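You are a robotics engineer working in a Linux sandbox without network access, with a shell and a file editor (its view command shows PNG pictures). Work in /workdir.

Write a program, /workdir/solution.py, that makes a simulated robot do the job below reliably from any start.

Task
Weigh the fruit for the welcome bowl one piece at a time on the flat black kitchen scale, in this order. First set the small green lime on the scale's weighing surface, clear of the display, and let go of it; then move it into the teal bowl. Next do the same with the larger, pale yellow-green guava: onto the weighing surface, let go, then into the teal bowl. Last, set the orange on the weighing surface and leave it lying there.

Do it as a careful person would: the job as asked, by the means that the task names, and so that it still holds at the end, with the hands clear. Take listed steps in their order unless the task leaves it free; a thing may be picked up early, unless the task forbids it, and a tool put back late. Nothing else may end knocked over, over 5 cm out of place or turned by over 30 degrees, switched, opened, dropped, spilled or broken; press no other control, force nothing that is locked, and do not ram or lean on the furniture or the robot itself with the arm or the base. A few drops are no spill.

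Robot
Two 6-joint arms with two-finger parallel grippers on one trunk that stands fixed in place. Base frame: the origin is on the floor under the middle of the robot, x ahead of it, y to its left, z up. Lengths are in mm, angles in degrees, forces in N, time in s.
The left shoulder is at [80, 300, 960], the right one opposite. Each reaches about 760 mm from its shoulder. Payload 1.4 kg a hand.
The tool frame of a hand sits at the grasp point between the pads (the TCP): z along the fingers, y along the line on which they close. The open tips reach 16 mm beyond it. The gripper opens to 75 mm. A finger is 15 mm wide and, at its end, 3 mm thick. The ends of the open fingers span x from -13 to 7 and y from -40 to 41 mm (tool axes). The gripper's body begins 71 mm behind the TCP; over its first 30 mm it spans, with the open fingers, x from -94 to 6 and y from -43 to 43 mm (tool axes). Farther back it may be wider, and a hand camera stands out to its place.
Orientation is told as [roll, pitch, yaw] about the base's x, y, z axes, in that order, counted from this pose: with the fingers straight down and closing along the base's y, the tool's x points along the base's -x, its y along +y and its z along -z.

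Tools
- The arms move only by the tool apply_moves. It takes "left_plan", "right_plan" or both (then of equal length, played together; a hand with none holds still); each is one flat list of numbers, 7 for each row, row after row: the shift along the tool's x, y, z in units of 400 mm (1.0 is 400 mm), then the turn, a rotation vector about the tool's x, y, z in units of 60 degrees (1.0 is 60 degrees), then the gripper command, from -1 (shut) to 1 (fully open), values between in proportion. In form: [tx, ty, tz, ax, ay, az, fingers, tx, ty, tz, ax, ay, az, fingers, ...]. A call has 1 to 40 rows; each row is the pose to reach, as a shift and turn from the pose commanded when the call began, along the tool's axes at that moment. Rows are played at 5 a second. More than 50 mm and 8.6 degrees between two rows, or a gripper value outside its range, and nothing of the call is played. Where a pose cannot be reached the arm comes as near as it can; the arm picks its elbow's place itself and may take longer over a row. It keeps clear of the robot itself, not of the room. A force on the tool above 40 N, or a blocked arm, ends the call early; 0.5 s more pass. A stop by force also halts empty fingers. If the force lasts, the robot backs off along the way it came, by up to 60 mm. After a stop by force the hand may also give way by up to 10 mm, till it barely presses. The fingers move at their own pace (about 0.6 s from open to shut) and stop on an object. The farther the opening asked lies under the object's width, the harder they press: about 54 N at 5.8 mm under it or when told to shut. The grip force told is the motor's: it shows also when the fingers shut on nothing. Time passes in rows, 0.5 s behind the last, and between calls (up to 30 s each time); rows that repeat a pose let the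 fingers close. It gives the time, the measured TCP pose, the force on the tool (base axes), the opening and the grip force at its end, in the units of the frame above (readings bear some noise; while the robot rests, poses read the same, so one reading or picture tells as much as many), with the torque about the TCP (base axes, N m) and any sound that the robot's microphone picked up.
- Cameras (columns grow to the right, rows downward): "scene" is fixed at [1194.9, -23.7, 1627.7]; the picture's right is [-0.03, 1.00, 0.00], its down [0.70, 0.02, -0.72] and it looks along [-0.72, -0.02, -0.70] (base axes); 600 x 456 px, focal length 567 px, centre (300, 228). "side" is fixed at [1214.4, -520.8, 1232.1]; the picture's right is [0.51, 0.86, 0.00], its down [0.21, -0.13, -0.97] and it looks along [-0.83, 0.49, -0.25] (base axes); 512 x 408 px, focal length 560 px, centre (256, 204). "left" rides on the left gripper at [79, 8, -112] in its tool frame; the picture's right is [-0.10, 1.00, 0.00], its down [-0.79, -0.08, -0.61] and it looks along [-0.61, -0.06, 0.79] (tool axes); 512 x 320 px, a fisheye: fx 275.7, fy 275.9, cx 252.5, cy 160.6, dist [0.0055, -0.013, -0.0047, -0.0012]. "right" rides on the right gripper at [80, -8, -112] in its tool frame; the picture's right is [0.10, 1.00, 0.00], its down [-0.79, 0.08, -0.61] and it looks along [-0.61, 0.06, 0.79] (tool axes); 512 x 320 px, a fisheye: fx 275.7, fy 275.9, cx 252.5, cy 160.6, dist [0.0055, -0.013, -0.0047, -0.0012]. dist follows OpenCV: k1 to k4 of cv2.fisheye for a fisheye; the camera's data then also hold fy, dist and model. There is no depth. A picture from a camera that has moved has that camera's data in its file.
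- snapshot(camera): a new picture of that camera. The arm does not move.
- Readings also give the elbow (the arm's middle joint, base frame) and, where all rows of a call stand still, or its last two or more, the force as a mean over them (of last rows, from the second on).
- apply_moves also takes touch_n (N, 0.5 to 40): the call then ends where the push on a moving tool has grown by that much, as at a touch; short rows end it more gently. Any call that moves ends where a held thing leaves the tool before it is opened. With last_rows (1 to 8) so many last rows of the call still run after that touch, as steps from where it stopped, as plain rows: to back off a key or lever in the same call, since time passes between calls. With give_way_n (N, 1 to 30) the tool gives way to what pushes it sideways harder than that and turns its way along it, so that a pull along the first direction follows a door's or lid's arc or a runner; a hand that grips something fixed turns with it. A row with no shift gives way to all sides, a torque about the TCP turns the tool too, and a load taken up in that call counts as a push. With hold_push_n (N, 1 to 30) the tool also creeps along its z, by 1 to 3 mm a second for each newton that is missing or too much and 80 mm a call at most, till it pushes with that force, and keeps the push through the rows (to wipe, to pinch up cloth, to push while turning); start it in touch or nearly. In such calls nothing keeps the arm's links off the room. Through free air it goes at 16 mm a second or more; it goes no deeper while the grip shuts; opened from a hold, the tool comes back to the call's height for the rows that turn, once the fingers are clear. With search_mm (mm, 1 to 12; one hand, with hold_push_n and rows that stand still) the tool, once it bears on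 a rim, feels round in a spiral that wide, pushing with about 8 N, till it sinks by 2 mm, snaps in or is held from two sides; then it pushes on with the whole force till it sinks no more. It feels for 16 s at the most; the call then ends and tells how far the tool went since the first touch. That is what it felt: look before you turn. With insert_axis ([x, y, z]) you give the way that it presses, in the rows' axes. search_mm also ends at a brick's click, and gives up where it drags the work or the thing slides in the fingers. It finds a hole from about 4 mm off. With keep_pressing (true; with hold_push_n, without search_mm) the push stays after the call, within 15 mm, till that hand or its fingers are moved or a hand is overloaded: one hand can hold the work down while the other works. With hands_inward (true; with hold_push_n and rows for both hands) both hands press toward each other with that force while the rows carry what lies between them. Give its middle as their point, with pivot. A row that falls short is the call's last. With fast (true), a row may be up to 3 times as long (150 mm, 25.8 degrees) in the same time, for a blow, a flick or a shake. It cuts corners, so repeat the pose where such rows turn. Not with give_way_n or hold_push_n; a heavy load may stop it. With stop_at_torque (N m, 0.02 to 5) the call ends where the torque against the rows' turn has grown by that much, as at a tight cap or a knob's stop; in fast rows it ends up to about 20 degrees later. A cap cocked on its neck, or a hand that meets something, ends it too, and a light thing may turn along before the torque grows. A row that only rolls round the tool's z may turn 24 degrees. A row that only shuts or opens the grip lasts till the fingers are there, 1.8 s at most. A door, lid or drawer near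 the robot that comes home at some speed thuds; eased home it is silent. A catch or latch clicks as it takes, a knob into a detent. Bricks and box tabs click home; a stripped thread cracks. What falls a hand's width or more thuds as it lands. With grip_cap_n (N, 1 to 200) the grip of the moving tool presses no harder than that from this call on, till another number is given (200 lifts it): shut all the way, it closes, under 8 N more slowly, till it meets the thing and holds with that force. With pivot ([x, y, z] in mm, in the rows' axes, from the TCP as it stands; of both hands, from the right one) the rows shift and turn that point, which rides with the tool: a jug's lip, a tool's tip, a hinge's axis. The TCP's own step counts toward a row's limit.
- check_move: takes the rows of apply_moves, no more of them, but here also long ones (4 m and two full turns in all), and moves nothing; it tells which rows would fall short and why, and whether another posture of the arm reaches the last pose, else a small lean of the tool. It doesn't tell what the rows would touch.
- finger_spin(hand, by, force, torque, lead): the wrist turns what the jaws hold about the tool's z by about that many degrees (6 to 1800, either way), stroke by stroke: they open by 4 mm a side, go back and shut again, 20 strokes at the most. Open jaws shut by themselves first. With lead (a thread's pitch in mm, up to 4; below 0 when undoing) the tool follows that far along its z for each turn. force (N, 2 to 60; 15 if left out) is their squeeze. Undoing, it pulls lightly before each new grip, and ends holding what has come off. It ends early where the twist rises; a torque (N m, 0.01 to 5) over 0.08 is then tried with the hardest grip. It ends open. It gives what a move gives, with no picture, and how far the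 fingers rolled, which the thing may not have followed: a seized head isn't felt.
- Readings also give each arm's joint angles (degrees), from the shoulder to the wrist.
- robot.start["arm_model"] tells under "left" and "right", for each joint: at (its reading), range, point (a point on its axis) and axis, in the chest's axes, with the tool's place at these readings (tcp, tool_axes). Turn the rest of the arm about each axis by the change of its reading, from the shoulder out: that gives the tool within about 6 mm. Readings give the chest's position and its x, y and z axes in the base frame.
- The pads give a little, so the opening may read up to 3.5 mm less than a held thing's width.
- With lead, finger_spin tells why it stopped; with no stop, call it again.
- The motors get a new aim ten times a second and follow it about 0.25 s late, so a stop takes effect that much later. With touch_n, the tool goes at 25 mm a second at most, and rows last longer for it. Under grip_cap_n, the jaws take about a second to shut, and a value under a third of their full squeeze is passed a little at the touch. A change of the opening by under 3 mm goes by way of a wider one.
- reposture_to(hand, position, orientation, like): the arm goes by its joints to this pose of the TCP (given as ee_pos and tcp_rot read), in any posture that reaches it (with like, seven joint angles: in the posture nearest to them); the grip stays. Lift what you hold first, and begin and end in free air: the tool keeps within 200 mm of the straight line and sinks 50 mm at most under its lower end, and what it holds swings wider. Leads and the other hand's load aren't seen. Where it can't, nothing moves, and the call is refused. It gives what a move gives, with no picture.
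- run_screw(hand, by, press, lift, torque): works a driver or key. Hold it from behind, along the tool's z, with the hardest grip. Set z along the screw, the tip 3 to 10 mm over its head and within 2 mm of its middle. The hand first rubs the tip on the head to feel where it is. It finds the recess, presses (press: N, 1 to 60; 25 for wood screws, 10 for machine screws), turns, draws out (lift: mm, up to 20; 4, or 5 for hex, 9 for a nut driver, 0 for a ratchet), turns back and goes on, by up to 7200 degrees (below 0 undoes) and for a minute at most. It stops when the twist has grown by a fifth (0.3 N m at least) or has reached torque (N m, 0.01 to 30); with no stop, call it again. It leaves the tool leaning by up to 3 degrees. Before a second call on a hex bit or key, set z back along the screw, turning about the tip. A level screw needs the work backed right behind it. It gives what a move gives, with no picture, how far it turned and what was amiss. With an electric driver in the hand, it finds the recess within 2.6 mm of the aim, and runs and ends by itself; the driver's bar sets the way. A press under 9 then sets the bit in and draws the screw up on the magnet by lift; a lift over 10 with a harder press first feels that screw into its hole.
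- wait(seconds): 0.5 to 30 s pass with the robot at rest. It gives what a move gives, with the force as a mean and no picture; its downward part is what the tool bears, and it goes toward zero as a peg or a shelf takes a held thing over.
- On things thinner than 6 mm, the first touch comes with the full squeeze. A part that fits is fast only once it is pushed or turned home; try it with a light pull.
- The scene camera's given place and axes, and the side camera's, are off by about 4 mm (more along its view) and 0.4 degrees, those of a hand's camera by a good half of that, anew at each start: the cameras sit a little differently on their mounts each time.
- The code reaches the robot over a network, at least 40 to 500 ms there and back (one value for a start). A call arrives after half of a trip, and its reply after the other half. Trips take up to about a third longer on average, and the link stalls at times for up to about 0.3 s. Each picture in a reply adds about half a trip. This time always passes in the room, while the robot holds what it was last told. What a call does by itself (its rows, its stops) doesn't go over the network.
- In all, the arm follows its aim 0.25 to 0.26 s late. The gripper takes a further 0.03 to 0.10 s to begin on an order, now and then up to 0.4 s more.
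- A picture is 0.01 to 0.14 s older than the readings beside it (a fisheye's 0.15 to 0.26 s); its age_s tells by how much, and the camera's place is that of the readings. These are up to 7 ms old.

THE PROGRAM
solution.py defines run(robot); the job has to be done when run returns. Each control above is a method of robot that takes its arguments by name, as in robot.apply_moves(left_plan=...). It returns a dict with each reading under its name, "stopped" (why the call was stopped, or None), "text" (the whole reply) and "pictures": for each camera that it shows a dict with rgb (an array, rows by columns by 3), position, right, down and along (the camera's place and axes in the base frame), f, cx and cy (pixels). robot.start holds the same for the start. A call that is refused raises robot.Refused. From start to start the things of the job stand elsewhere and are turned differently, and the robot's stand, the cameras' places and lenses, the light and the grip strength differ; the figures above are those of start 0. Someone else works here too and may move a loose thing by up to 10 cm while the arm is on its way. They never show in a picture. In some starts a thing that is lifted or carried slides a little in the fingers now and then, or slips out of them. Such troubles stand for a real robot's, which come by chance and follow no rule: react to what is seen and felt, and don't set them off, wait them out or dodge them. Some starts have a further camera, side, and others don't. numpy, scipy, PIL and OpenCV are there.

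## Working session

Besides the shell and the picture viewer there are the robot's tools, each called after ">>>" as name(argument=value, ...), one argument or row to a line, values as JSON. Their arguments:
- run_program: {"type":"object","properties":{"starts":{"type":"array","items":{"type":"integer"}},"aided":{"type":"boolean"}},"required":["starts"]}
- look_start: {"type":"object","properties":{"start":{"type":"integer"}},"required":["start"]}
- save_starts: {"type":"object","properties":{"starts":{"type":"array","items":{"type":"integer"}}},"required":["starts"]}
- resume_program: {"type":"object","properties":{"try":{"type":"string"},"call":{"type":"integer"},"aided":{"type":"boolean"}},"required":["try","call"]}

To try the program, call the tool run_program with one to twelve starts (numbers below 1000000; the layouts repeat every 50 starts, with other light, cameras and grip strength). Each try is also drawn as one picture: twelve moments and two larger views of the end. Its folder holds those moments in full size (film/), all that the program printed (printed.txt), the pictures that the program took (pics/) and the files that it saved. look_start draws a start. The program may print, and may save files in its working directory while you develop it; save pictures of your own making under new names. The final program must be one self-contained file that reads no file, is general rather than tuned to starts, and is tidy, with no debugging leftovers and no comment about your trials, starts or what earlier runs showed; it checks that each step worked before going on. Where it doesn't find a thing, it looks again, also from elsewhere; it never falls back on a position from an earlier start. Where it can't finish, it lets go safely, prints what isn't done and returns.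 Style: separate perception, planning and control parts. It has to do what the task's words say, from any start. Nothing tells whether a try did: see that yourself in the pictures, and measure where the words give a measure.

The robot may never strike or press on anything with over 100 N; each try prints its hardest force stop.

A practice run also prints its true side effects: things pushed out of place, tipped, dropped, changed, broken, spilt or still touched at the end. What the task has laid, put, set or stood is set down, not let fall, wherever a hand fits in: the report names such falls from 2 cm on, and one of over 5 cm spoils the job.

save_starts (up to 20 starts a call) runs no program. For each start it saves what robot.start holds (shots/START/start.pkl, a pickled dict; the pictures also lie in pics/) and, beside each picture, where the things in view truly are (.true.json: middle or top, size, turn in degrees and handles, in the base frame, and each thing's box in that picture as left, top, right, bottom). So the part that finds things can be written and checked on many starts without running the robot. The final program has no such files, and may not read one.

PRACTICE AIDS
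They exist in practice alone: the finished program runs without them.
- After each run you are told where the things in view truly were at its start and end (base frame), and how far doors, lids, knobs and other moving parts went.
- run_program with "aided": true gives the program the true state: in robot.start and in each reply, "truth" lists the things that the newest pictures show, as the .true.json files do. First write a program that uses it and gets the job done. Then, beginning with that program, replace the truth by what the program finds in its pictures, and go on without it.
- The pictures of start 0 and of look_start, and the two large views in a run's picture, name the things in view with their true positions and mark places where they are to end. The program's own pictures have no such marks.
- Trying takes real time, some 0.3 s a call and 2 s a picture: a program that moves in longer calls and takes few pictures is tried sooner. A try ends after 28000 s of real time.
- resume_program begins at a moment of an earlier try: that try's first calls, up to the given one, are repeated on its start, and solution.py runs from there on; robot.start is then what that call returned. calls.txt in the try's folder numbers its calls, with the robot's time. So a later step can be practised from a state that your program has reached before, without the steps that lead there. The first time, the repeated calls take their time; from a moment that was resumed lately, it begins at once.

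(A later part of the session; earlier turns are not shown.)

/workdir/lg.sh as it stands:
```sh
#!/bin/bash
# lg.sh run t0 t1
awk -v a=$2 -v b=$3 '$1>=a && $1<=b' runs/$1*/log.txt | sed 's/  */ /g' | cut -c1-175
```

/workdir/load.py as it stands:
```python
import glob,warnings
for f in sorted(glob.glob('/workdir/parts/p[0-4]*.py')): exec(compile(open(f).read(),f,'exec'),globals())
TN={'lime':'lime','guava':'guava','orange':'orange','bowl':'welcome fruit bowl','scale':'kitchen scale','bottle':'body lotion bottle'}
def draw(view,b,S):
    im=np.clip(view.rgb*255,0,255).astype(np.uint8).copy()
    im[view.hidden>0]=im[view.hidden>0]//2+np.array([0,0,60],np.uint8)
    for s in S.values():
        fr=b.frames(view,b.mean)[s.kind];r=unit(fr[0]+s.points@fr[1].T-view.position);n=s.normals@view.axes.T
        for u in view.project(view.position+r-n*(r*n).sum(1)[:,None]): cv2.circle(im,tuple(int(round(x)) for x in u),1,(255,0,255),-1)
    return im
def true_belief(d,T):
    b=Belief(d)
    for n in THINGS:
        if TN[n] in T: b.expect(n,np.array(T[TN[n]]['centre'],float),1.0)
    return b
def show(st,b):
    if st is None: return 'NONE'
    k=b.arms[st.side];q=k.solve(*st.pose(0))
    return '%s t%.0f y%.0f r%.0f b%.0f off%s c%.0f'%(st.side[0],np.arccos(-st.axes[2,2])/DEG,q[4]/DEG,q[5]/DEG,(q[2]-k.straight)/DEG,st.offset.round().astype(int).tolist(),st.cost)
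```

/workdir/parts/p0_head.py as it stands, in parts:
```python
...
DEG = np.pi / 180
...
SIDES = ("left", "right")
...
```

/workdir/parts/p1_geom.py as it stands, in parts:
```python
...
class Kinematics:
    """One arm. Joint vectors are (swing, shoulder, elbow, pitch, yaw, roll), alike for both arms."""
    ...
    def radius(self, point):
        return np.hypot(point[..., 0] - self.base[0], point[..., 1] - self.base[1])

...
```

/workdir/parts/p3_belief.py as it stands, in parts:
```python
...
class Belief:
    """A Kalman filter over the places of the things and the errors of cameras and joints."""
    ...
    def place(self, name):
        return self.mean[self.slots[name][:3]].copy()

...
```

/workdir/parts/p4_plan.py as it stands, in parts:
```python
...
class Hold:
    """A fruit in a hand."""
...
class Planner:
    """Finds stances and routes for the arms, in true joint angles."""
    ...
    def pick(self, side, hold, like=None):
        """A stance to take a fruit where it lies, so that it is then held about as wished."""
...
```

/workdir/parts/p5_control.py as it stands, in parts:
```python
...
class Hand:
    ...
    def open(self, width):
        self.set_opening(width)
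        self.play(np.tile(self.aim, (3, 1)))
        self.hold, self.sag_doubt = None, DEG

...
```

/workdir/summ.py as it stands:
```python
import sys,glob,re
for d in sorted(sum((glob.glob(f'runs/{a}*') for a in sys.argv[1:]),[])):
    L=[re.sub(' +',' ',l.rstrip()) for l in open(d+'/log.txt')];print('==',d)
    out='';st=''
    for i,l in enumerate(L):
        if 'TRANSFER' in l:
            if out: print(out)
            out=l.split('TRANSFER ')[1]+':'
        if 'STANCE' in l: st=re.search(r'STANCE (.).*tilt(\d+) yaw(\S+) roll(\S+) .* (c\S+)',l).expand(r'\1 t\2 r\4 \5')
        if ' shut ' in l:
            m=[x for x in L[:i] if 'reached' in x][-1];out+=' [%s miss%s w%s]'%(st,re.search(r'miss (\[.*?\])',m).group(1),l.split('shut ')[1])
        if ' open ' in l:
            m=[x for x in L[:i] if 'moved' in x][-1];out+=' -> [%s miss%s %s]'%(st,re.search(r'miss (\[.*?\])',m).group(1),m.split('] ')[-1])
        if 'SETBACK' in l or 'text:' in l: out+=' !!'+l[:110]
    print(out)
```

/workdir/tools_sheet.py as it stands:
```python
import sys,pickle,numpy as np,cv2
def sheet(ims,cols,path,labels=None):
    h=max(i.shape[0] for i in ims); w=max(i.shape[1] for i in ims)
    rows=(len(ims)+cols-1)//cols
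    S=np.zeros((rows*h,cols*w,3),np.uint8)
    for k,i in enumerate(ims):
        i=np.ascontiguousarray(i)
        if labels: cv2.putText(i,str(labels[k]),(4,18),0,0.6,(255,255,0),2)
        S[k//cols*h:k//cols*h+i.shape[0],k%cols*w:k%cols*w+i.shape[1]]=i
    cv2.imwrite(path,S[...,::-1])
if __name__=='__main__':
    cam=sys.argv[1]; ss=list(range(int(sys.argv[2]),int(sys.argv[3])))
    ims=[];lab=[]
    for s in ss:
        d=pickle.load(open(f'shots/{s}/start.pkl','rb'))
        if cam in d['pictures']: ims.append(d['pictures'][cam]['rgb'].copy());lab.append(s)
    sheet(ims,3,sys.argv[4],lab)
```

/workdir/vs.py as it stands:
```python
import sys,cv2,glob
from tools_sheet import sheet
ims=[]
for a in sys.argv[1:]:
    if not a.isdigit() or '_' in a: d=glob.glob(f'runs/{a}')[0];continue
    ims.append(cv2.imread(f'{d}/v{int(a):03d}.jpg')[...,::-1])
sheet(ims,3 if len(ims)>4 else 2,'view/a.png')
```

View /workdir/view/a.png

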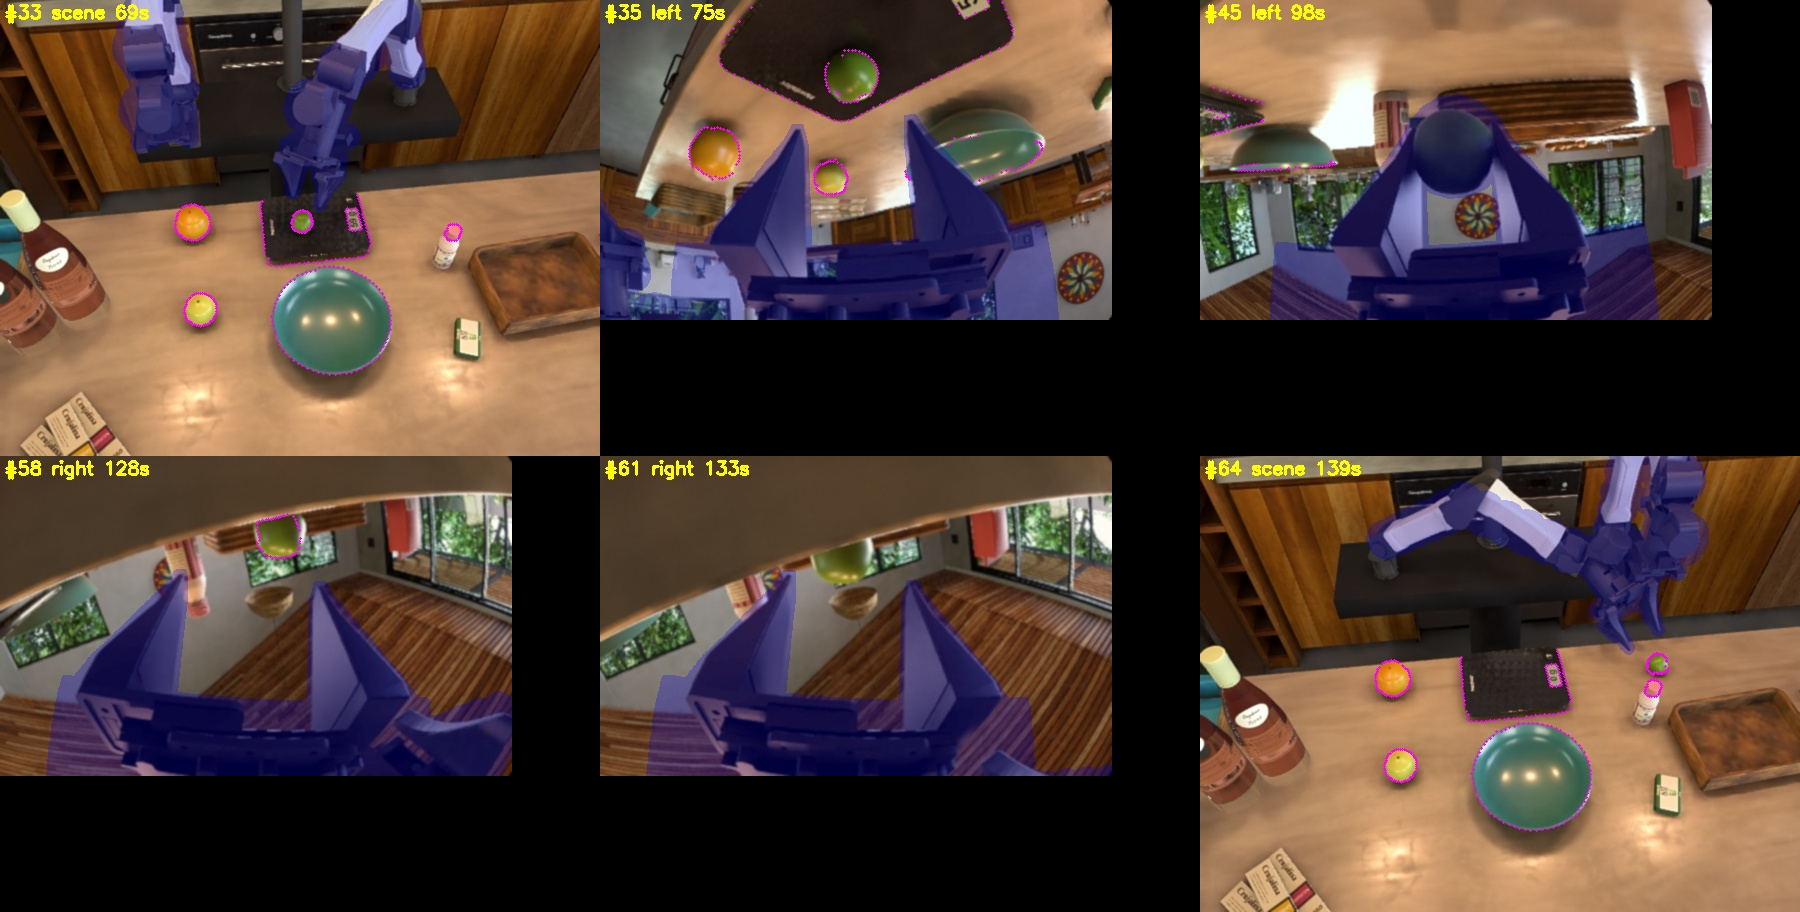

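```bash
cd /workdir && cat > replay.py <<'E'
from load import *
import pickle,copy
from PIL import Image
np.set_printoptions(suppress=True,precision=1,linewidth=200)
def trace(run):
    d=glob.glob(f'/workdir/runs/{run}')[0];T=pickle.load(open(d+'/trace.pkl','rb'));T['dir']=d;return T
def belief_at(T,n):
    """belief before the look n"""
    L=[l for l in T['looks'] if l[0]>=n][0]
    b=Belief.__new__(Belief);b.__dict__.update(copy.deepcopy(L[3]));b.arms={s:Kinematics(T['start'],s) for s in SIDES}
    return b,L
def picture(T,L):
    p=dict(L[2]);f=glob.glob(T['dir']+'/pics/%03d_%s.png'%(L[0],L[1]))[0];p['rgb']=np.array(Image.open(f).convert('RGB'));return p
E
cat > t1.py <<'E'
from replay import *
T=trace('013_start5028')
for n in (35,37,44):
    b,L=belief_at(T,n);P=Planner(b)
    print(n,b.place('bowl'),b.place('lime'),[b.arms[s].radius(b.place('bowl')) for s in SIDES])
    for s in SIDES:
        print(s,(b.mean[b.slots[s]]/DEG)[:9])
        put=P.put(s,Hold('lime'),'bowl');print(' put',show(put,b),put and put.centre-b.place('bowl'),put and put.offset)
        print(' pick',show(put and P.pick(s,Hold('lime',put.offset)),b))
        for off in ([0.5,0,2.3],[0.5,0,5],[0,0,9]):
            put=P.put(s,Hold('lime',np.array(off,float),np.array([0,0,-1.])),'bowl');print('   ',off,show(put,b),put and put.centre-b.place('bowl'))
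E
python t1.py
```

```text
35 [745.  -20.4 875. ] [507.7 -42.6 912. ] [np.float64(756.3651517753718), np.float64(740.0532502386883)]
left [-0.3 -1.4  1.5 -1.4 -0.4 -0.8  0.1  0.   0.2]
 put l t59 y3 r-5 b32 off[1, 0, 4] c106 [-78.   11.1  59. ] [0.7 0.  3.6]
 pick l t30 y-0 r-0 b30 off[1, 0, 5] c0
    [0.5, 0, 2.3] NONE None
    [0.5, 0, 5] NONE None
    [0, 0, 9] l t63 y-28 r-32 b19 off[0, 0, 9] c675 [-25.6  80.   59.3]
right [-0.7  2.2 -2.8  3.5  0.1 -2.4  0.   0.1  0.3]
 put r t57 y-19 r9 b25 off[1, 0, 7] c117 [-76.    9.5  57.4] [1.5 0.  7.1]
 pick r t25 y0 r0 b46 off[1, 0, 7] c0
    [0.5, 0, 2.3] r t76 y8 r-43 b14 off[0, 0, 2] c160 [ 25.2 -29.3  46.5]
    [0.5, 0, 5] r t55 y6 r-3 b34 off[0, 0, 5] c101 [-64.2 -43.9  59.2]
    [0, 0, 9] r t53 y-2 r18 b24 off[0, 0, 9] c107 [-77.4  13.8  61.5]
37 [745.5 -20.9 875. ] [508.  -42.8 911.9] [np.float64(756.9791461679513), np.float64(740.3379404617896)]
left [-0.4 -1.3  1.5 -1.4 -0.5 -0.9  0.2  0.   0.2]
 put l t58 y-7 r-12 b26 off[0, 0, 3] c108 [-78.5   3.1  61.4] [0.2 0.  3.3]
 pick l t30 y0 r0 b30 off[0, 0, 5] c1
    [0.5, 0, 2.3] NONE None
    [0.5, 0, 5] NONE None
    [0, 0, 9] l t61 y-25 r-33 b19 off[0, 0, 9] c669 [-27.6  79.2  59.8]
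right [-0.7  2.2 -2.8  3.5  0.1 -2.4  0.   0.1  0.3]
 put r t58 y2 r2 b28 off[-2, 0, 9] c141 [-47.  -17.   49.2] [-1.5  0.   8.7]
 pick r t25 y0 r0 b48 off[-2, 0, 9] c0
    [0.5, 0, 2.3] r t53 y-7 r2 b25 off[0, 0, 2] c104 [-77.2 -14.7  61.5]
    [0.5, 0, 5] r t54 y-6 r-13 b26 off[0, 0, 5] c100 [-53.8 -56.2  58.2]
    [0, 0, 9] r t51 y-0 r3 b25 off[0, 0, 9] c103 [-75.1 -23.8  60. ]
44 [745.7 -21.  875. ] [508.2 -43.  911.9] [np.float64(757.2488835779873), np.float64(740.5188155501514)]
left [-0.4 -1.3  1.5 -1.4 -0.5 -0.9  0.2  0.   0.2]
 put l t59 y1 r-6 b21 off[-3, 0, 1] c208 [-67.4   5.8  59.3] [-3.1  0.   0.5]
 pick l t29 y0 r0 b29 off[-2, 0, 5] c6
    [0.5, 0, 2.3] NONE None
    [0.5, 0, 5] NONE None
    [0, 0, 9] l t62 y-18 r-33 b28 off[0, 0, 9] c761 [-27.9  79.6  60.3]
right [-0.7  2.2 -2.8  3.5  0.2 -2.4  0.   0.1  0.3]
 put r t57 y-10 r-4 b20 off[0, 0, 8] c134 [-47.9 -10.2  47.8] [-0.3  0.   8.4]
 pick r t25 y-0 r0 b46 off[0, 0, 8] c0
    [0.5, 0, 2.3] r t64 y-2 r-14 b15 off[0, 0, 2] c123 [-11.2 -24.7  44.5]
    [0.5, 0, 5] r t56 y-13 r-16 b29 off[0, 0, 5] c103 [-48.  -61.1  58.4]
    [0, 0, 9] r t57 y0 r-5 b18 off[0, 0, 9] c113 [-30.3 -37.1  44.1]
```

```bash
cd /workdir && python summ.py 013_start900034 013_start500032; cat runs/013_start900034/printed.txt; ls runs/013_start900034; grep -n "guava" runs/013_start900034/*.txt | grep -v look | cut -c1-200 | head -40
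```

```text
== runs/013_start500032
lime scale: [l t43 r1 c1 miss[-0.9 -0.9 0.5] w43.9 7.2] -> [l t38 r-0 c-1 miss[-1.2 1.5 -7.5] w43.9 PRESS]
lime bowl: [l t29 r-0 c0 miss[3. 0.7 2.9] w44.3 7.7] !! 85.8 #49 text: left hand out of reach, approached as far as the arm can: row 1 (row 1: the arm is stretched;  -> [l t52 r-8 c88 miss[-5.9 2. -6.7] w44.3 PRESS]
guava scale: [r t30 r0 c0 miss[2.7 0.8 0.5] w55.1 4.2] -> [r t37 r-1 c-1 miss[-2.9 -3.1 -6.6] w55.1 PRESS]
guava bowl: !! 149.6 SETBACK the guava isn't before the hand !! 180.8 SETBACK the guava isn't before the hand !! 216.5 SETBACK the fingers didn't get round the guava !! 230.3 SETBACK the guava doesn't stay in place !! 244.0 SETBACK the guava isn't before the hand !! 262.8 SETBACK the guava isn't before the hand !! 297.0 #175 text: stopped in row 3 (left hand): the force on the tool passed its limit at 40 N (the readings a !! 297.0 SETBACK stopped in row 3 (left hand): the force on the tool passed its limit at 40 N (the readings are  [l t29 r-0 c0 miss[-2.3 0.7 -1.5] w54.4 10.0] -> [l t54 r2 c75 miss[-5. 1.1 -6.4] w54.4 PRESS]
orange scale: [r t31 r0 c0 miss[ 0.6 -1.4 -0.8] w68.8 7.4] -> [r t38 r-0 c-1 miss[-4.4 -2.8 -7.3] w68.8 PRESS]
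== runs/013_start900034
lime scale: [l t45 r-1 c1 miss[-0.1 0.2 -0.1] w39.9 7.2] -> [l t39 r-0 c-1 miss[-4.1 3.2 -7.6] w39.9 PRESS]
lime bowl: [l t27 r0 c0 miss[-1.6 0.5 -3.4] w39.9 8.3] -> [l t60 r9 c76 miss[ 1. -1.5 -0.8] w39.9]
guava scale: [r t48 r-24 c2 miss[0.4 1.9 0.1] w50.3 7.5] -> [r t41 r-3 c-1 miss[-6.1 -4.3 -7.7] w50.0 PRESS]
guava bowl: [l t26 r0 c0 miss[-1.7 0.5 1.1] w55.0 4.2] -> [l t55 r3 c39 miss[ 0.3 -0.2 -0.5] w54.2 PRESS]
orange scale: [r t25 r-0 c0 miss[-2.4 0.8 0.4] w69.1 6.7] -> [r t25 r-0 c-2 miss[-2.2 -0.1 -6.9] w68.4 PRESS]
Done: the lime and the guava are weighed and in the bowl, and the orange lies on the scale.
robot time 231 s, real 594 s, cpu 46 s, calls 121
calls.txt
film
film.png
log.txt
pics
printed.txt
solution.py
trace.pkl
v000.jpg
v004.jpg
v006.jpg
v009.jpg
v011.jpg
v012.jpg
v014.jpg
v016.jpg
v022.jpg
v023.jpg
v029.jpg
v031.jpg
v032.jpg
v034.jpg
v036.jpg
v043.jpg
v044.jpg
v050.jpg
v051.jpg
v054.jpg
v056.jpg
v062.jpg
v063.jpg
v070.jpg
v072.jpg
v073.jpg
v076.jpg
v079.jpg
v085.jpg
v086.jpg
v092.jpg
v093.jpg
v094.jpg
v097.jpg
v100.jpg
v102.jpg
v108.jpg
v109.jpg
v115.jpg
v117.jpg
v120.jpg
v121.jpg
runs/013_start900034/log.txt:72:  92.5 ==== TRANSFER guava scale
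runs/013_start900034/log.txt:73:  92.5  find guava scale bowl
runs/013_start900034/log.txt:75:  92.5 == pick guava scale
runs/013_start900034/log.txt:103: 138.0 ==== TRANSFER guava bowl
runs/013_start900034/log.txt:104: 138.0  find guava scale bowl
runs/013_start900034/log.txt:106: 138.0 == pick guava bowl
runs/013_start900034/log.txt:131: 178.0  find guava
runs/013_start900034/printed.txt:1:Done: the lime and the guava are weighed and in the bowl, and the orange lies on the scale.
```

```bash
cd /workdir && ./lg.sh 013_start900034 92 180; cat runs/013_start900034/calls.txt | sed -n 55,68p | cut -c1-200; python vs.py 013_start900034 54 56 63 70 76 86
```

```text
 92.5 find lime
 92.5 #50 look scene scale*[502,-14] bowl*[739,36] bottle*[621,229] lime*[733,50] guava*[698,-176] orange*[512,-227]
 92.5 rests on bowl [732.7 50.3 898.7]
 92.5 ==== TRANSFER guava scale
 92.5 find guava scale bowl
 92.5 #51 look scene scale*[502,-14] bowl*[739,36] bottle*[621,229] lime*[733,51] guava*[698,-176] orange*[512,-227]
 92.5 == pick guava scale
 92.5 stance right at [ 698.2 -175.9 904.2] tilt48 yaw-16 roll-24 bend27 off[-3.1 0. 0.1] way[-0.6 -0.4 0.7] c5
 100.3 #52 moved 447 miss [ 0.8 -1.5 -1.4] lag [-0.2 -0.9 -0.1 0.1 0.2 0.2] w50.9 
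 104.2 #53 moved 340 miss [-0.5 0.8 -0.2] lag [-0.2 -0.7 0.3 0.7 0.2 0.2] w75.2 
 104.2 #54 look right scale[501,-15] bowl*[738,35] bottle*[620,229] lime[732,50] guava*[697,-177] orange[511,-227]
 104.2 STANCE right at [ 697.3 -177. 904.2] tilt48 yaw-16 roll-24 bend28 off[-3.1 0. 0.1] way[-0.6 -0.4 0.7] c2
 108.6 #55 moved 55 miss [ 0.5 2.1 -0.2] lag [-0.3 -1. 0.8 0.3 -0.2 -0.3] w75.2 
 108.6 #55 reached, miss [-1. 1.5 1.2] F [-7.1, -1.1, -1.1] w 75.2
 108.6 #56 look right scale[501,-15] bowl*[738,35] bottle*[620,229] lime[732,50] guava*[697,-177] orange[511,-228]
 112.0 #57 moved 46 miss [-1.2 1.4 -0.6] lag [-0.3 -1.1 1.1 -0.8 -0.2 -0.4] w75.2 
 112.0 #57 reached, miss [0.4 1.9 0.1] F [-9.3, -1.9, -1.0] w 75.2
 116.7 #59 shut 50.3 7.5
 118.4 #60 moved 32 miss [ 8.6 0.8 24.8] lag [-0.1 2.4 -0.3 1.3 -0.1 -0.3] w50.3 
 118.4 == put scale [-2.7 0. -1.1]
 118.4 stance right at [500.9 -33.1 921.7] tilt41 yaw0 roll-2 bend76 off[-2.7 0. -1.1] way[-0.1 -0.1 1. ] c-1
 123.5 #61 moved 244 miss [ -1.7 -1.2 -11.4] lag [-0.3 -0.6 0.4 0.8 -0.4 -0.5] w49.6 
 123.5 #62 look scene scale*[501,-15] bowl*[738,35] bottle*[620,228] lime*[732,50] orange*[511,-228]
 123.5 #63 look right scale*[501,-15] bowl*[737,35] bottle[620,228] lime[732,50] orange[511,-228]
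 123.5 STANCE right at [500.8 -33. 921.7] tilt41 yaw0 roll-3 bend76 off[-2.7 0. -1.1] way[-0.1 -0.1 1. ] c-1
 126.8 #64 moved 49 miss [-0.1 -0.5 2.7] lag [-0.2 -0.5 0.3 0.9 -0.1 0.1] w49.6 
 126.8 #64 reached, miss [-1.5 -0.5 -2.3] F [-0.1, -0.7, 1.1] w 49.6
 128.2 #65 moved 19 miss [-6.5 -3.8 -8. ] lag [-0. -0.7 -0.5 -0. 0.3 0. ] w50.0 PRESS
 129.7 #66 moved 11 miss [-6.1 -4.3 -7.7] lag [-0.1 -0.7 -0.6 -1.1 0. -0.2] w50.0 PRESS
 131.6 #67 open 74.1
 133.8 #68 moved 64 miss [-4.4 -3.9 -9.2] lag [-0.1 0.9 0.7 -0.6 0. -0.1] w74.1 
 135.5 #70 look right scale*[501,-15] bowl*[738,34] bottle[620,228] lime*[732,49] guava*[497,-26] orange[511,-228]
 138.0 #72 look right scale*[500,-15] bowl*[737,34] bottle[620,229] lime*[732,49] guava*[496,-26] orange[510,-228]
 138.0 rests on scale [495.7 -26. 921.3]
 138.0 ==== TRANSFER guava bowl
 138.0 find guava scale bowl
 138.0 #73 look scene scale*[500,-15] bowl*[737,34] bottle*[620,228] lime*[731,49] guava*[495,-27] orange*[510,-228]
 138.0 == pick guava bowl
 138.0 stance left at [495.3 -26.7 921.5] tilt26 yaw-0 roll-0 bend34 off[-3.6 0. 3.5] way[-0.4 0.3 0.9] c0
 145.1 #74 moved 328 miss [ 2.1 6.4 -1. ] lag [ 0.2 0.3 -0.1 -0.5 0.1 -0.2] w74.1 
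 149.0 #75 moved 334 miss [-5.1 2.9 -0. ] lag [ 0.3 -0.8 0.6 -0. 0.3 0. ] w50.9 
 149.0 #76 look left scale*[500,-15] bowl*[737,34] bottle[620,229] lime*[732,50] guava*[495,-27] orange*[510,-228]
 149.0 STANCE left at [495.2 -26.7 921.8] tilt26 yaw0 roll0 bend33 off[-3.6 0. 3.5] way[-0.4 0.3 0.9] c0
 152.1 #77 moved 54 miss [ 3.7 -2.6 6.6] lag [ 0.3 -1.1 0.4 -0.2 -0. -0.2] w74.8 
 153.4 #78 moved 8 miss [0.2 0.6 2.3] lag [ 0.1 -0.4 0.2 0. -0. 0.2] w74.8 
 153.4 #78 reached, miss [-0.8 0.6 -2.1] F [-4.5, 3.6, -1.8] w 74.8
 153.4 #79 look left scale*[501,-15] bowl*[738,34] bottle[620,228] lime*[732,49] guava*[496,-27] orange[510,-228]
 156.4 #80 moved 42 miss [ 1.9 -0.8 -0.3] lag [-0. -0.5 -0.1 0.8 0.1 -0. ] w74.8 
 156.4 #80 reached, miss [-1.7 0.5 1.1] F [-7.6, 5.9, -1.8] w 74.8
 160.6 #82 shut 55.0 4.2
 162.5 #83 moved 33 miss [ 2.6 -2.3 8.8] lag [ 0. 1.7 -0.1 0.3 0.1 0.1] w55.0 
 162.5 == put bowl [-3.6 0. 3. ]
 162.5 stance left at [695.9 61.7 935.1] tilt55 yaw6 roll7 bend23 off[-3.6 0. 3. ] way[-0.4 0.2 0.9] c42
 167.1 #84 moved 217 miss [ 2. -0.6 -3.3] lag [-0.2 -0.2 0.4 1.9 -0.3 -0.5] w54.2 
 167.1 #85 look scene scale[501,-15] bowl*[738,34] bottle*[620,228] lime*[732,49] orange*[510,-228]
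 167.1 #86 look left scale[501,-15] bowl*[738,34] bottle[621,228] lime*[733,49] orange[511,-228]
 167.1 STANCE left at [693.5 57. 933.4] tilt55 yaw2 roll3 bend25 off[-3.6 0. 3. ] way[-0.4 0.2 0.9] c39
 171.0 #87 moved 43 miss [-0.2 -0.4 1.1] lag [ 0.2 -0.2 0.4 1.7 0.4 0.4] w54.2 
 171.0 #87 reached, miss [-0.9 -0.4 -0.7] F [-12.8, 3.9, -2.3] w 54.2
 172.4 #88 moved 20 miss [ 0.3 -0.2 -0.5] lag [ 0.3 -0.1 0.2 2.2 0.5 0.4] w54.2 PRESS
 173.9 #89 open 66.2
 176.3 #90 moved 68 miss [-3.6 1.2 -5.6] lag [-0. 1.1 0.2 -0.5 0.1 -0.3] w66.2 
 178.0 find guava
 178.0 #92 look scene scale*[501,-15] bowl*[738,34] bottle*[621,228] lime*[746,45] guava[738,34] orange*[511,-228]
 178.0 #93 look side scale*[501,-15] bowl*[738,34] bottle[621,228] lime[746,45] guava*[697,51] orange*[511,-228]
 178.0 rests on bowl [696.5 51.3 910.9]
 178.0 ==== TRANSFER orange scale
 178.0 find orange scale bowl
 178.0 #94 look scene scale*[501,-15] bowl*[738,34] bottle*[621,228] lime*[746,45] guava[697,51] orange*[511,-228]
 178.0 == pick orange scale
 178.0 stance right at [ 511. -227.8 909.5] tilt25 yaw-0 roll-0 bend73 off[-3.1 0. 0.1] way[-0.4 -0.1 0.9] c0
55 108.6 s apply_moves
56 108.8 s snapshot
57 112.0 s apply_moves
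58 115.6 s apply_moves
59 116.7 s wait
60 118.4 s apply_moves
61 123.5 s apply_moves
62 123.6 s snapshot
63 124.2 s snapshot
64 126.8 s apply_moves
65 128.2 s apply_moves
66 129.7 s apply_moves
67 131.6 s apply_moves
68 133.8 s apply_moves
```

View /workdir/view/a.png

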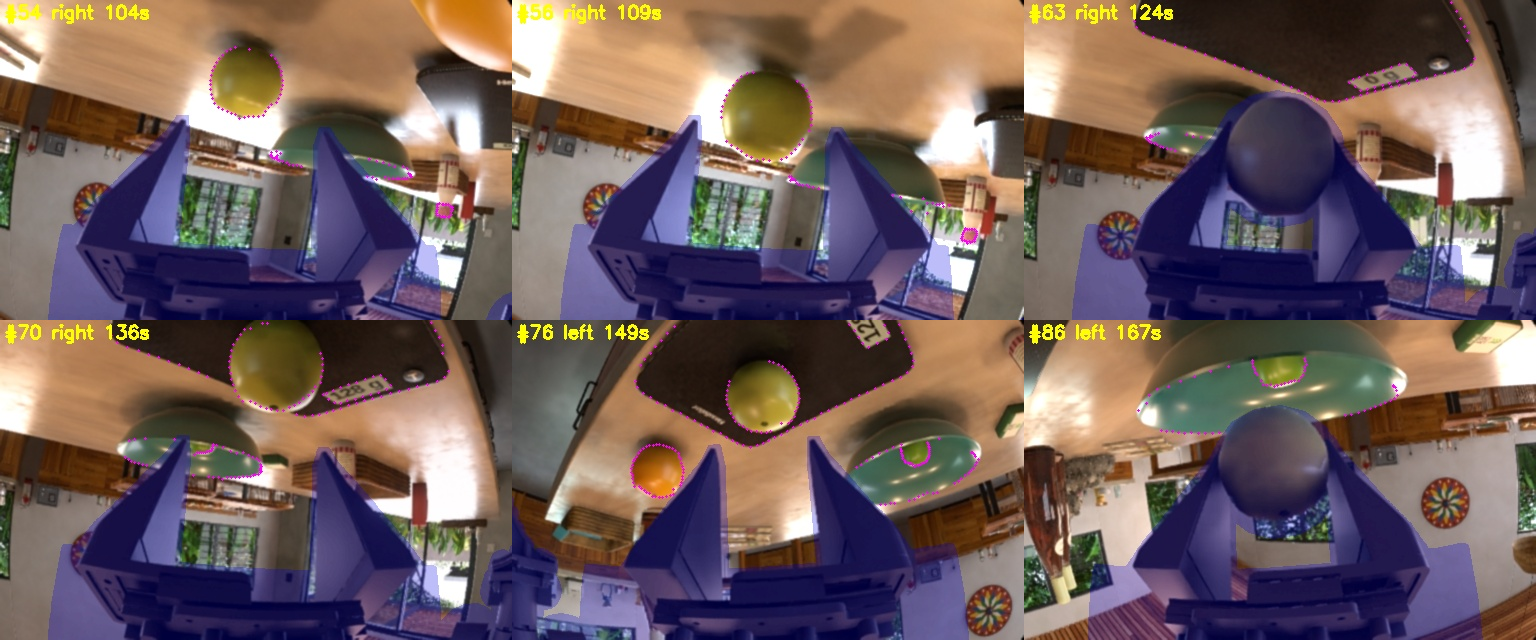

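```bash
cd /workdir && python summ.py 00 01 2>/dev/null | grep -E "^==|^guava" | sed -E 's/ ->.*//; s/!![^\[]*//g' | awk '/^==/{r=$2;next}{print r,$0}' | sed 's/runs\///' | cut -c1-120; grep -il "broken" runs/*/*.txt | head
```

```text
(no output)
```

```bash
cd /workdir && ls runs | head -80; python - <<'E'
import json,glob
for s in (0,5,34):
    f=glob.glob(f'shots/{s}/**/*scene*.true.json',recursive=True)+glob.glob(f'shots/{s}/*scene*.true.json')
    T=json.load(open(f[0]))
    T=T if isinstance(T,list) else T.get('things',T)
    for o in T:
        if any(k in o['name'] for k in ('guava','lime','orange')): print(s,o)
E
```

```text
003_start0
004_start0
005_start0
006_start1
006_start2
006_start3
006_start4
006_start5
006_start6
007_start1
007_start2
008_start1
008_start2
009_start1
010_start0
010_start2
010_start5
010_start6
011_start2
011_start22
011_start27
011_start3
011_start4
011_start5
011_start7
011_start9
012_start10
012_start11
012_start12
012_start13
012_start14
012_start15
012_start16
012_start17
012_start18
012_start19
012_start20
012_start8
013_start10029
013_start1025
013_start123431
013_start173
013_start2076
013_start40080
013_start500032
013_start5028
013_start524
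013_start71
013_start777783
013_start900034
0 {'name': 'lime', 'centre': [522.0, 175.0, 893.0], 'size': [48.0, 46.0, 44.0], 'yaw': 92.0, 'tilt': 43, 'foot_top_z': [855.0, 931.0], 'box': [411, 251, 437, 277]}
0 {'name': 'guava', 'centre': [596.0, -195.0, 904.0], 'size': [59.0, 59.0, 57.0], 'yaw': -155.0, 'tilt': 0, 'foot_top_z': [875.0, 932.0], 'box': [188, 270, 224, 307]}
0 {'name': 'orange', 'centre': [484.0, -252.0, 909.0], 'size': [72.0, 72.0, 69.0], 'yaw': -139.0, 'tilt': 0, 'foot_top_z': [875.0, 944.0], 'box': [163, 216, 204, 258]}
5 {'name': 'lime', 'centre': [431.0, 179.0, 893.0], 'size': [48.0, 46.0, 44.0], 'yaw': -177.0, 'tilt': 43, 'foot_top_z': [855.0, 931.0], 'box': [356, 352, 384, 382]}
5 {'name': 'guava', 'centre': [706.0, -360.0, 904.0], 'size': [59.0, 59.0, 57.0], 'yaw': 65.0, 'tilt': 0, 'foot_top_z': [875.0, 932.0], 'box': [103, 224, 132, 252]}
5 {'name': 'orange', 'centre': [514.0, -269.0, 909.0], 'size': [72.0, 72.0, 69.0], 'yaw': 156.0, 'tilt': 0, 'foot_top_z': [875.0, 944.0], 'box': [201, 217, 236, 251]}
34 {'name': 'lime', 'centre': [544.0, 196.0, 893.0], 'size': [48.0, 46.0, 44.0], 'yaw': 156.0, 'tilt': 43, 'foot_top_z': [855.0, 931.0], 'box': [432, 226, 457, 250]}
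34 {'name': 'guava', 'centre': [697.0, -175.0, 904.0], 'size': [59.0, 59.0, 57.0], 'yaw': 22.0, 'tilt': 0, 'foot_top_z': [875.0, 932.0], 'box': [275, 333, 318, 379]}
34 {'name': 'orange', 'centre': [511.0, -226.0, 909.0], 'size': [72.0, 72.0, 69.0], 'yaw': -122.0, 'tilt': 0, 'foot_top_z': [875.0, 944.0], 'box': [191, 262, 238, 309]}
```

```bash
cd /workdir && python summ.py 010 011 012 013 2>&1 | grep -E "^==|^guava|Error" | sed -E 's/ ->.*//; s/!![^[]*//g' | awk '/^==/{r=$2;printf "\n%s",r;next}{printf " | %s",$0}' | sed 's/runs\///; s/guava //g' | cut -c1-200; cat runs/00[345]_start0/printed.txt | grep -i -E "shut|grip|width" | head -20
```

```text
010_start0 | scale: | bowl:
010_start2 | scale:
010_start5 | scale: | bowl:
010_start6 | scale: | bowl:
011_start2 | scale: [r t56 r-18 c21 miss[-1.8 1.4 0.1] w52.9 6.8] | bowl: [l t25 r-0 c0 miss[-1. -0.6 0.4] w55.8 3.9]
011_start22 | scale: [r t55 r25 c13 miss[-1.9 0.9 0.6] w56.7 8.9] | bowl: [r t25 r0 c0 miss[-0.8 -0.6 -2.1] w57.9 5.6]
011_start27 | scale: | bowl: [r t25 r-0 c0 miss[-0.4 -0.6 1.3] w55.5 7.2]
011_start3 | scale: [r t54 r-22 c6 miss[-1.7 1.6 0.3] w52.4 9.4] | bowl: [l t27 r0 c0 miss[-2. 0.7 -0. ] w55.7 4.2]
011_start4 | scale: [r t57 r-28 c14 miss[-1.6 -0.2 -2.1] w52.6 7.2] | bowl: [l t27 r-0 c0 miss[-1.5 -0.4 -0.2] w54.1 6.8]
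011_start5 | scale: [r t47 r0 c1 miss[-3.4 0.1 1.5] w54.7 4.1] | bowl: [r t25 r0 c0 miss[ 1.4 0.6 -1.1] w53.9 8.4]
011_start7 | scale: | bowl: [l t29 r-0 c0 miss[ 3.3 -0.3 -1.2] w55.7 5.2]
011_start9 | scale: [r t60 r-30 c25 miss[ 1.3 -0.6 0.4] w53.6 9.3] | bowl: [l t28 r0 c0 miss[ 1.1 -0.7 2. ] w55.1 7.2]
012_start10 | scale: | bowl: [l t25 r-0 c0 miss[-3.4 1.2 -2.4] w55.4 7.2]
012_start11 | scale: [r t57 r31 c20 miss[ 0.8 -1. 0.8] w52.8 5.5] | bowl: [r t25 r-0 c0 miss[-0.5 -0.2 0.5] w54.8 5.4]
012_start12 | scale: [r t56 r-25 c8 miss[1.2 0.1 0.6] w52.3 5.3] | bowl: [l t28 r-0 c0 miss[2.9 0.5 0.2] w54.1 9.5]
012_start13 | scale: [r t51 r-16 c3 miss[-1.2 0.7 -1.2] w55.1 3.5] | bowl: [r t25 r-0 c0 miss[-1.4 -0.2 -1. ] w54.1 4.8]
012_start14 | scale: [r t34 r-0 c0 miss[ 1.4 0.7 -1.3] w55.0 4.0] | bowl: [l t27 r-0 c0 miss[-3. 0. -1.6] w54.6 5.1]
012_start15 | scale: [r t41 r26 c3 miss[ 0.4 -0.8 -0.2] w53.7 6.5] | bowl: [r t25 r-0 c0 miss[ 0.8 1. -1.4] w54.3 7.3]
012_start16 | scale: [r t45 r-13 c1 miss[-0.2 -0.5 0.1] w54.6 5.3] | bowl: [l t25 r-0 c0 miss[-0.3 0.9 0.4] w55.1 3.7]
012_start17 | scale: [r t21 r2 c0 miss[0.7 0. 0.6] w55.1 4.0] | bowl: [r t25 r-0 c0 miss[-0.3 1.1 -0.2] w53.3 10.2]
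012_start18 | scale: [r t39 r9 c0 miss[2.3 0.8 3.2] w55.5 4.6] | bowl: [r t25 r0 c0 miss[ 0.3 -0.6 -0.7] w54.8 4.5]
012_start19 | scale: [r t36 r4 c0 miss[ 0.5 2.9 -0.4] w54.4 5.5] | bowl: [r t25 r0 c0 miss[ 0.4 -0.2 -0. ] w54.2 6.4]
012_start20 | scale: [r t40 r-0 c0 miss[-0.6 1.8 0.2] w55.3 4.3] | bowl: [r t25 r0 c0 miss[ 1.8 0.3 -1.6] w53.5 7.2]
012_start8 | scale: [r t26 r-0 c0 miss[-1.8 -1.3 -1.6] w53.5 7.2] | bowl: [r t25 r-0 c0 miss[-0.3 0.8 -1.2] w53.0 8.9]
013_start10029 | scale: [r t41 r9 c1 miss[ 0.1 -0.2 1. ] w55.0 3.7] | bowl: [l t25 r0 c0 miss[1.1 0.2 3.6] w55.4 4.6]
013_start1025 | scale: [r t51 r-20 c4 miss[-0.3 0.6 -1.2] w54.7 3.5] | bowl: [l t35 r0 c0 miss[-0.4 -0.2 -0.2] w54.1 10.1]
013_start123431 | scale: | bowl: [r t25 r0 c0 miss[1.4 1.5 0.8] w53.7 4.4]
013_start173 | scale: [r t50 r-10 c2 miss[ 2. 1.1 -0.1] w55.0 4.0] | bowl: [r t25 r0 c0 miss[-0.7 -1.3 -0.5] w56.0 4.1]
013_start2076 | scale: [r t43 r0 c1 miss[3.7 0.7 1.8] w54.2 9.1] | bowl: [r t25 r-0 c0 miss[ 0.2 -0.6 -0. ] w54.6 6.1]
013_start40080 | scale: [r t51 r-14 c3 miss[-0.4 1.6 0.9] w54.9 3.8] | bowl: [l t25 r-0 c0 miss[ 0.1 0.4 -0. ] w55.1 4.5]
013_start500032 | scale: [r t30 r0 c0 miss[2.7 0.8 0.5] w55.1 4.2] | bowl: [l t29 r-0 c0 miss[-2.3 0.7 -1.5] w54.4 10.0]
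013_start5028
013_start524 | scale: [r t56 r-28 c12 miss[ 3.3 -0.8 1.6] w50.1 7.2] | bowl: [r t25 r0 c0 miss[-0.3 2.1 -0.6] w50.4 9.2]
013_start71 | scale: [r t50 r13 c2 miss[0.4 0.7 0.5] w53.4 10.8] | bowl: [r t25 r-0 c0 miss[-2. 0.7 -0.9] w54.1 7.0]
013_start777783 | scale: [r t37 r-1 c0 miss[-2.5 0.5 -2.3] w53.5 7.7] | bowl: [r t25 r0 c0 miss[1.5 0.5 2.7] w54.7 7.7]
013_start900034 | scale: [r t48 r-24 c2 miss[0.4 1.9 0.1] w50.3 7.5] | bowl: [l t26 r0 c0 miss[-1.7 0.5 1.1] w55.0 4.2]
left_grip_width: 74.8
left_gripper_force: 0.0
right_grip_width: 74.7
right_gripper_force: 0.0
dict_keys(['stopped', 'text', 'time_s', 'left_ee_pos', 'left_tcp_rot', 'left_wrist_force', 'left_moment', 'left_grip_width', 'left_gripper_force', 'left_joint angles', 'left_elbow', 'right_ee_pos', 'right_tcp_rot', 'right_wrist_force', 'right_moment', 'right_grip_width', 'right_gripper_force', 'right_joint angles', 'right_elbow', "right joints allow a turn about the tool's z of", 'chest position', 'chest axes', 'truth', 'pictures'])
{'stopped': None, 'text': 'right hand would fall short: row 1 (row 1: the arm is stretched; short by 47.0 mm and 0.0 degrees; no clear posture reaches the last pose from here)', 'right hand would fall short': 'row 1 (row 1: the arm is stretched; short by 47.0 mm and 0.0 degrees; no clear posture reaches the last pose from here)', 'truth': [{'name': 'lime', 'centre': [522.0, 175.0, 893.0], 'size': [48.0, 46.0, 44.0], 'yaw': 92.0, 'tilt': 43, 'foot_top_z': [855.0, 931.0]}, {'name': 'kitchen scale pan', 'top': [500.0, -9.0, 893.0], 'size': [146.0, 140.0], 'yaw': 180.0}, {'name': 'welcome fruit bowl', 'centre': [716.0, 14.0, 906.0], 'size': [210.0, 200.0, 62.0], 'yaw': 173.0, 'tilt': 0, 'foot_top_z': [875.0, 937.0]}, {'name': 'guava', 'centre': [596.0, -195.0, 904.0], 'size':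 [59.0, 59.0, 57.0], 'yaw': -155.0, 'tilt': 0, 'foot_top_z': [875.0, 932.0]}, {'name': 'orange', 'centre': [484.0, -252.0, 909.0], 'size': [72.0, 72.0, 69.0], 'yaw': -139.0, 'tilt': 0, 'foot_top_z': [875.0, 944.0]}, {'name': 'chocolate bar', 'centre': [878.0, -479.0, 879.0], 'size': [148.0, 40.0, 8.0], 'yaw': 39.0, 'tilt': 0, 'foot_top_z': [875.0, 883.0]}, {'name': 'chocolate bar', 'centre': [900.0, -501.0, 887.0], 'size': [148.0, 40.0, 8.0], 'yaw': 33.0, 'tilt': 0, 'foot_top_z': [883.0, 891.0]}, {'name': 'kitchen scale tare button', 'centre': [445.0, 95.0, 894.0], 'handles': [[445.0, 95.0, 896.0]], 'moves': 'slides', 'axis': [0.0, 0.0, -1.0], 'now': -0.0, 'shut_open': [0.0, 2.0]}, {'name': 'rose wine bottle', 'centre': [648.0, -522.0, 1036.0], 'size': [87.0, 87.0, 322.0], 'yaw': 122.0, 'tilt': 0, 'foot_top_z': [875.0, 1197.0]}, {'name': 'body lotion bottle', 'centre': [620.0, 180.0, 930.0], 'size': [38.0, 38.0, 110.0], 'yaw': 75.0, 'tilt': 0, 'foot_top_z': [875.0, 985.0]}, {'name': 'kitchen scale', 'centre': [500.0, 9.0, 884.0], 'size': [170.0, 220.0, 18.0], 'yaw': 180.0, 'tilt': 0, 'foot_top_z': [875.0, 893.0]}, {'name': 'chocolate bar', 'centre': [989.0, -579.0, 887.0], 'size': [148.0, 40.0, 8.0], 'yaw': 49.0, 'tilt': 0, 'foot_top_z': [883.0, 891.0]}, {'name': 'bottle drawer', 'centre': [665.0, -569.0, 640.0], 'handles': [[407.0, -569.0, 680.0]], 'moves': 'slides', 'axis': [-1.0, 0.0, 0.0], 'now': 0.0, 'shut_open': [0.0, 425.0]}, {'name': 'gift basket', 'centre': [700.0, 429.0, 897.0], 'size': [240.0, 170.0, 45.0], 'yaw': 94.0, 'tilt': 0, 'foot_top_z': [875.0, 920.0]}, {'name': 'gadget top drawer', 'centre': [651.0, -54.0, 590.0], 'handles': [[407.0, -53.0, 680.0]], 'moves': 'slides', 'axis': [-1.0, 0.0, 0.0], 'now': 0.0, 'shut_open': [0.0, 425.0]}], 'pictures': {}}
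left_grip_width: 74.8
left_gripper_force: 0.0
```

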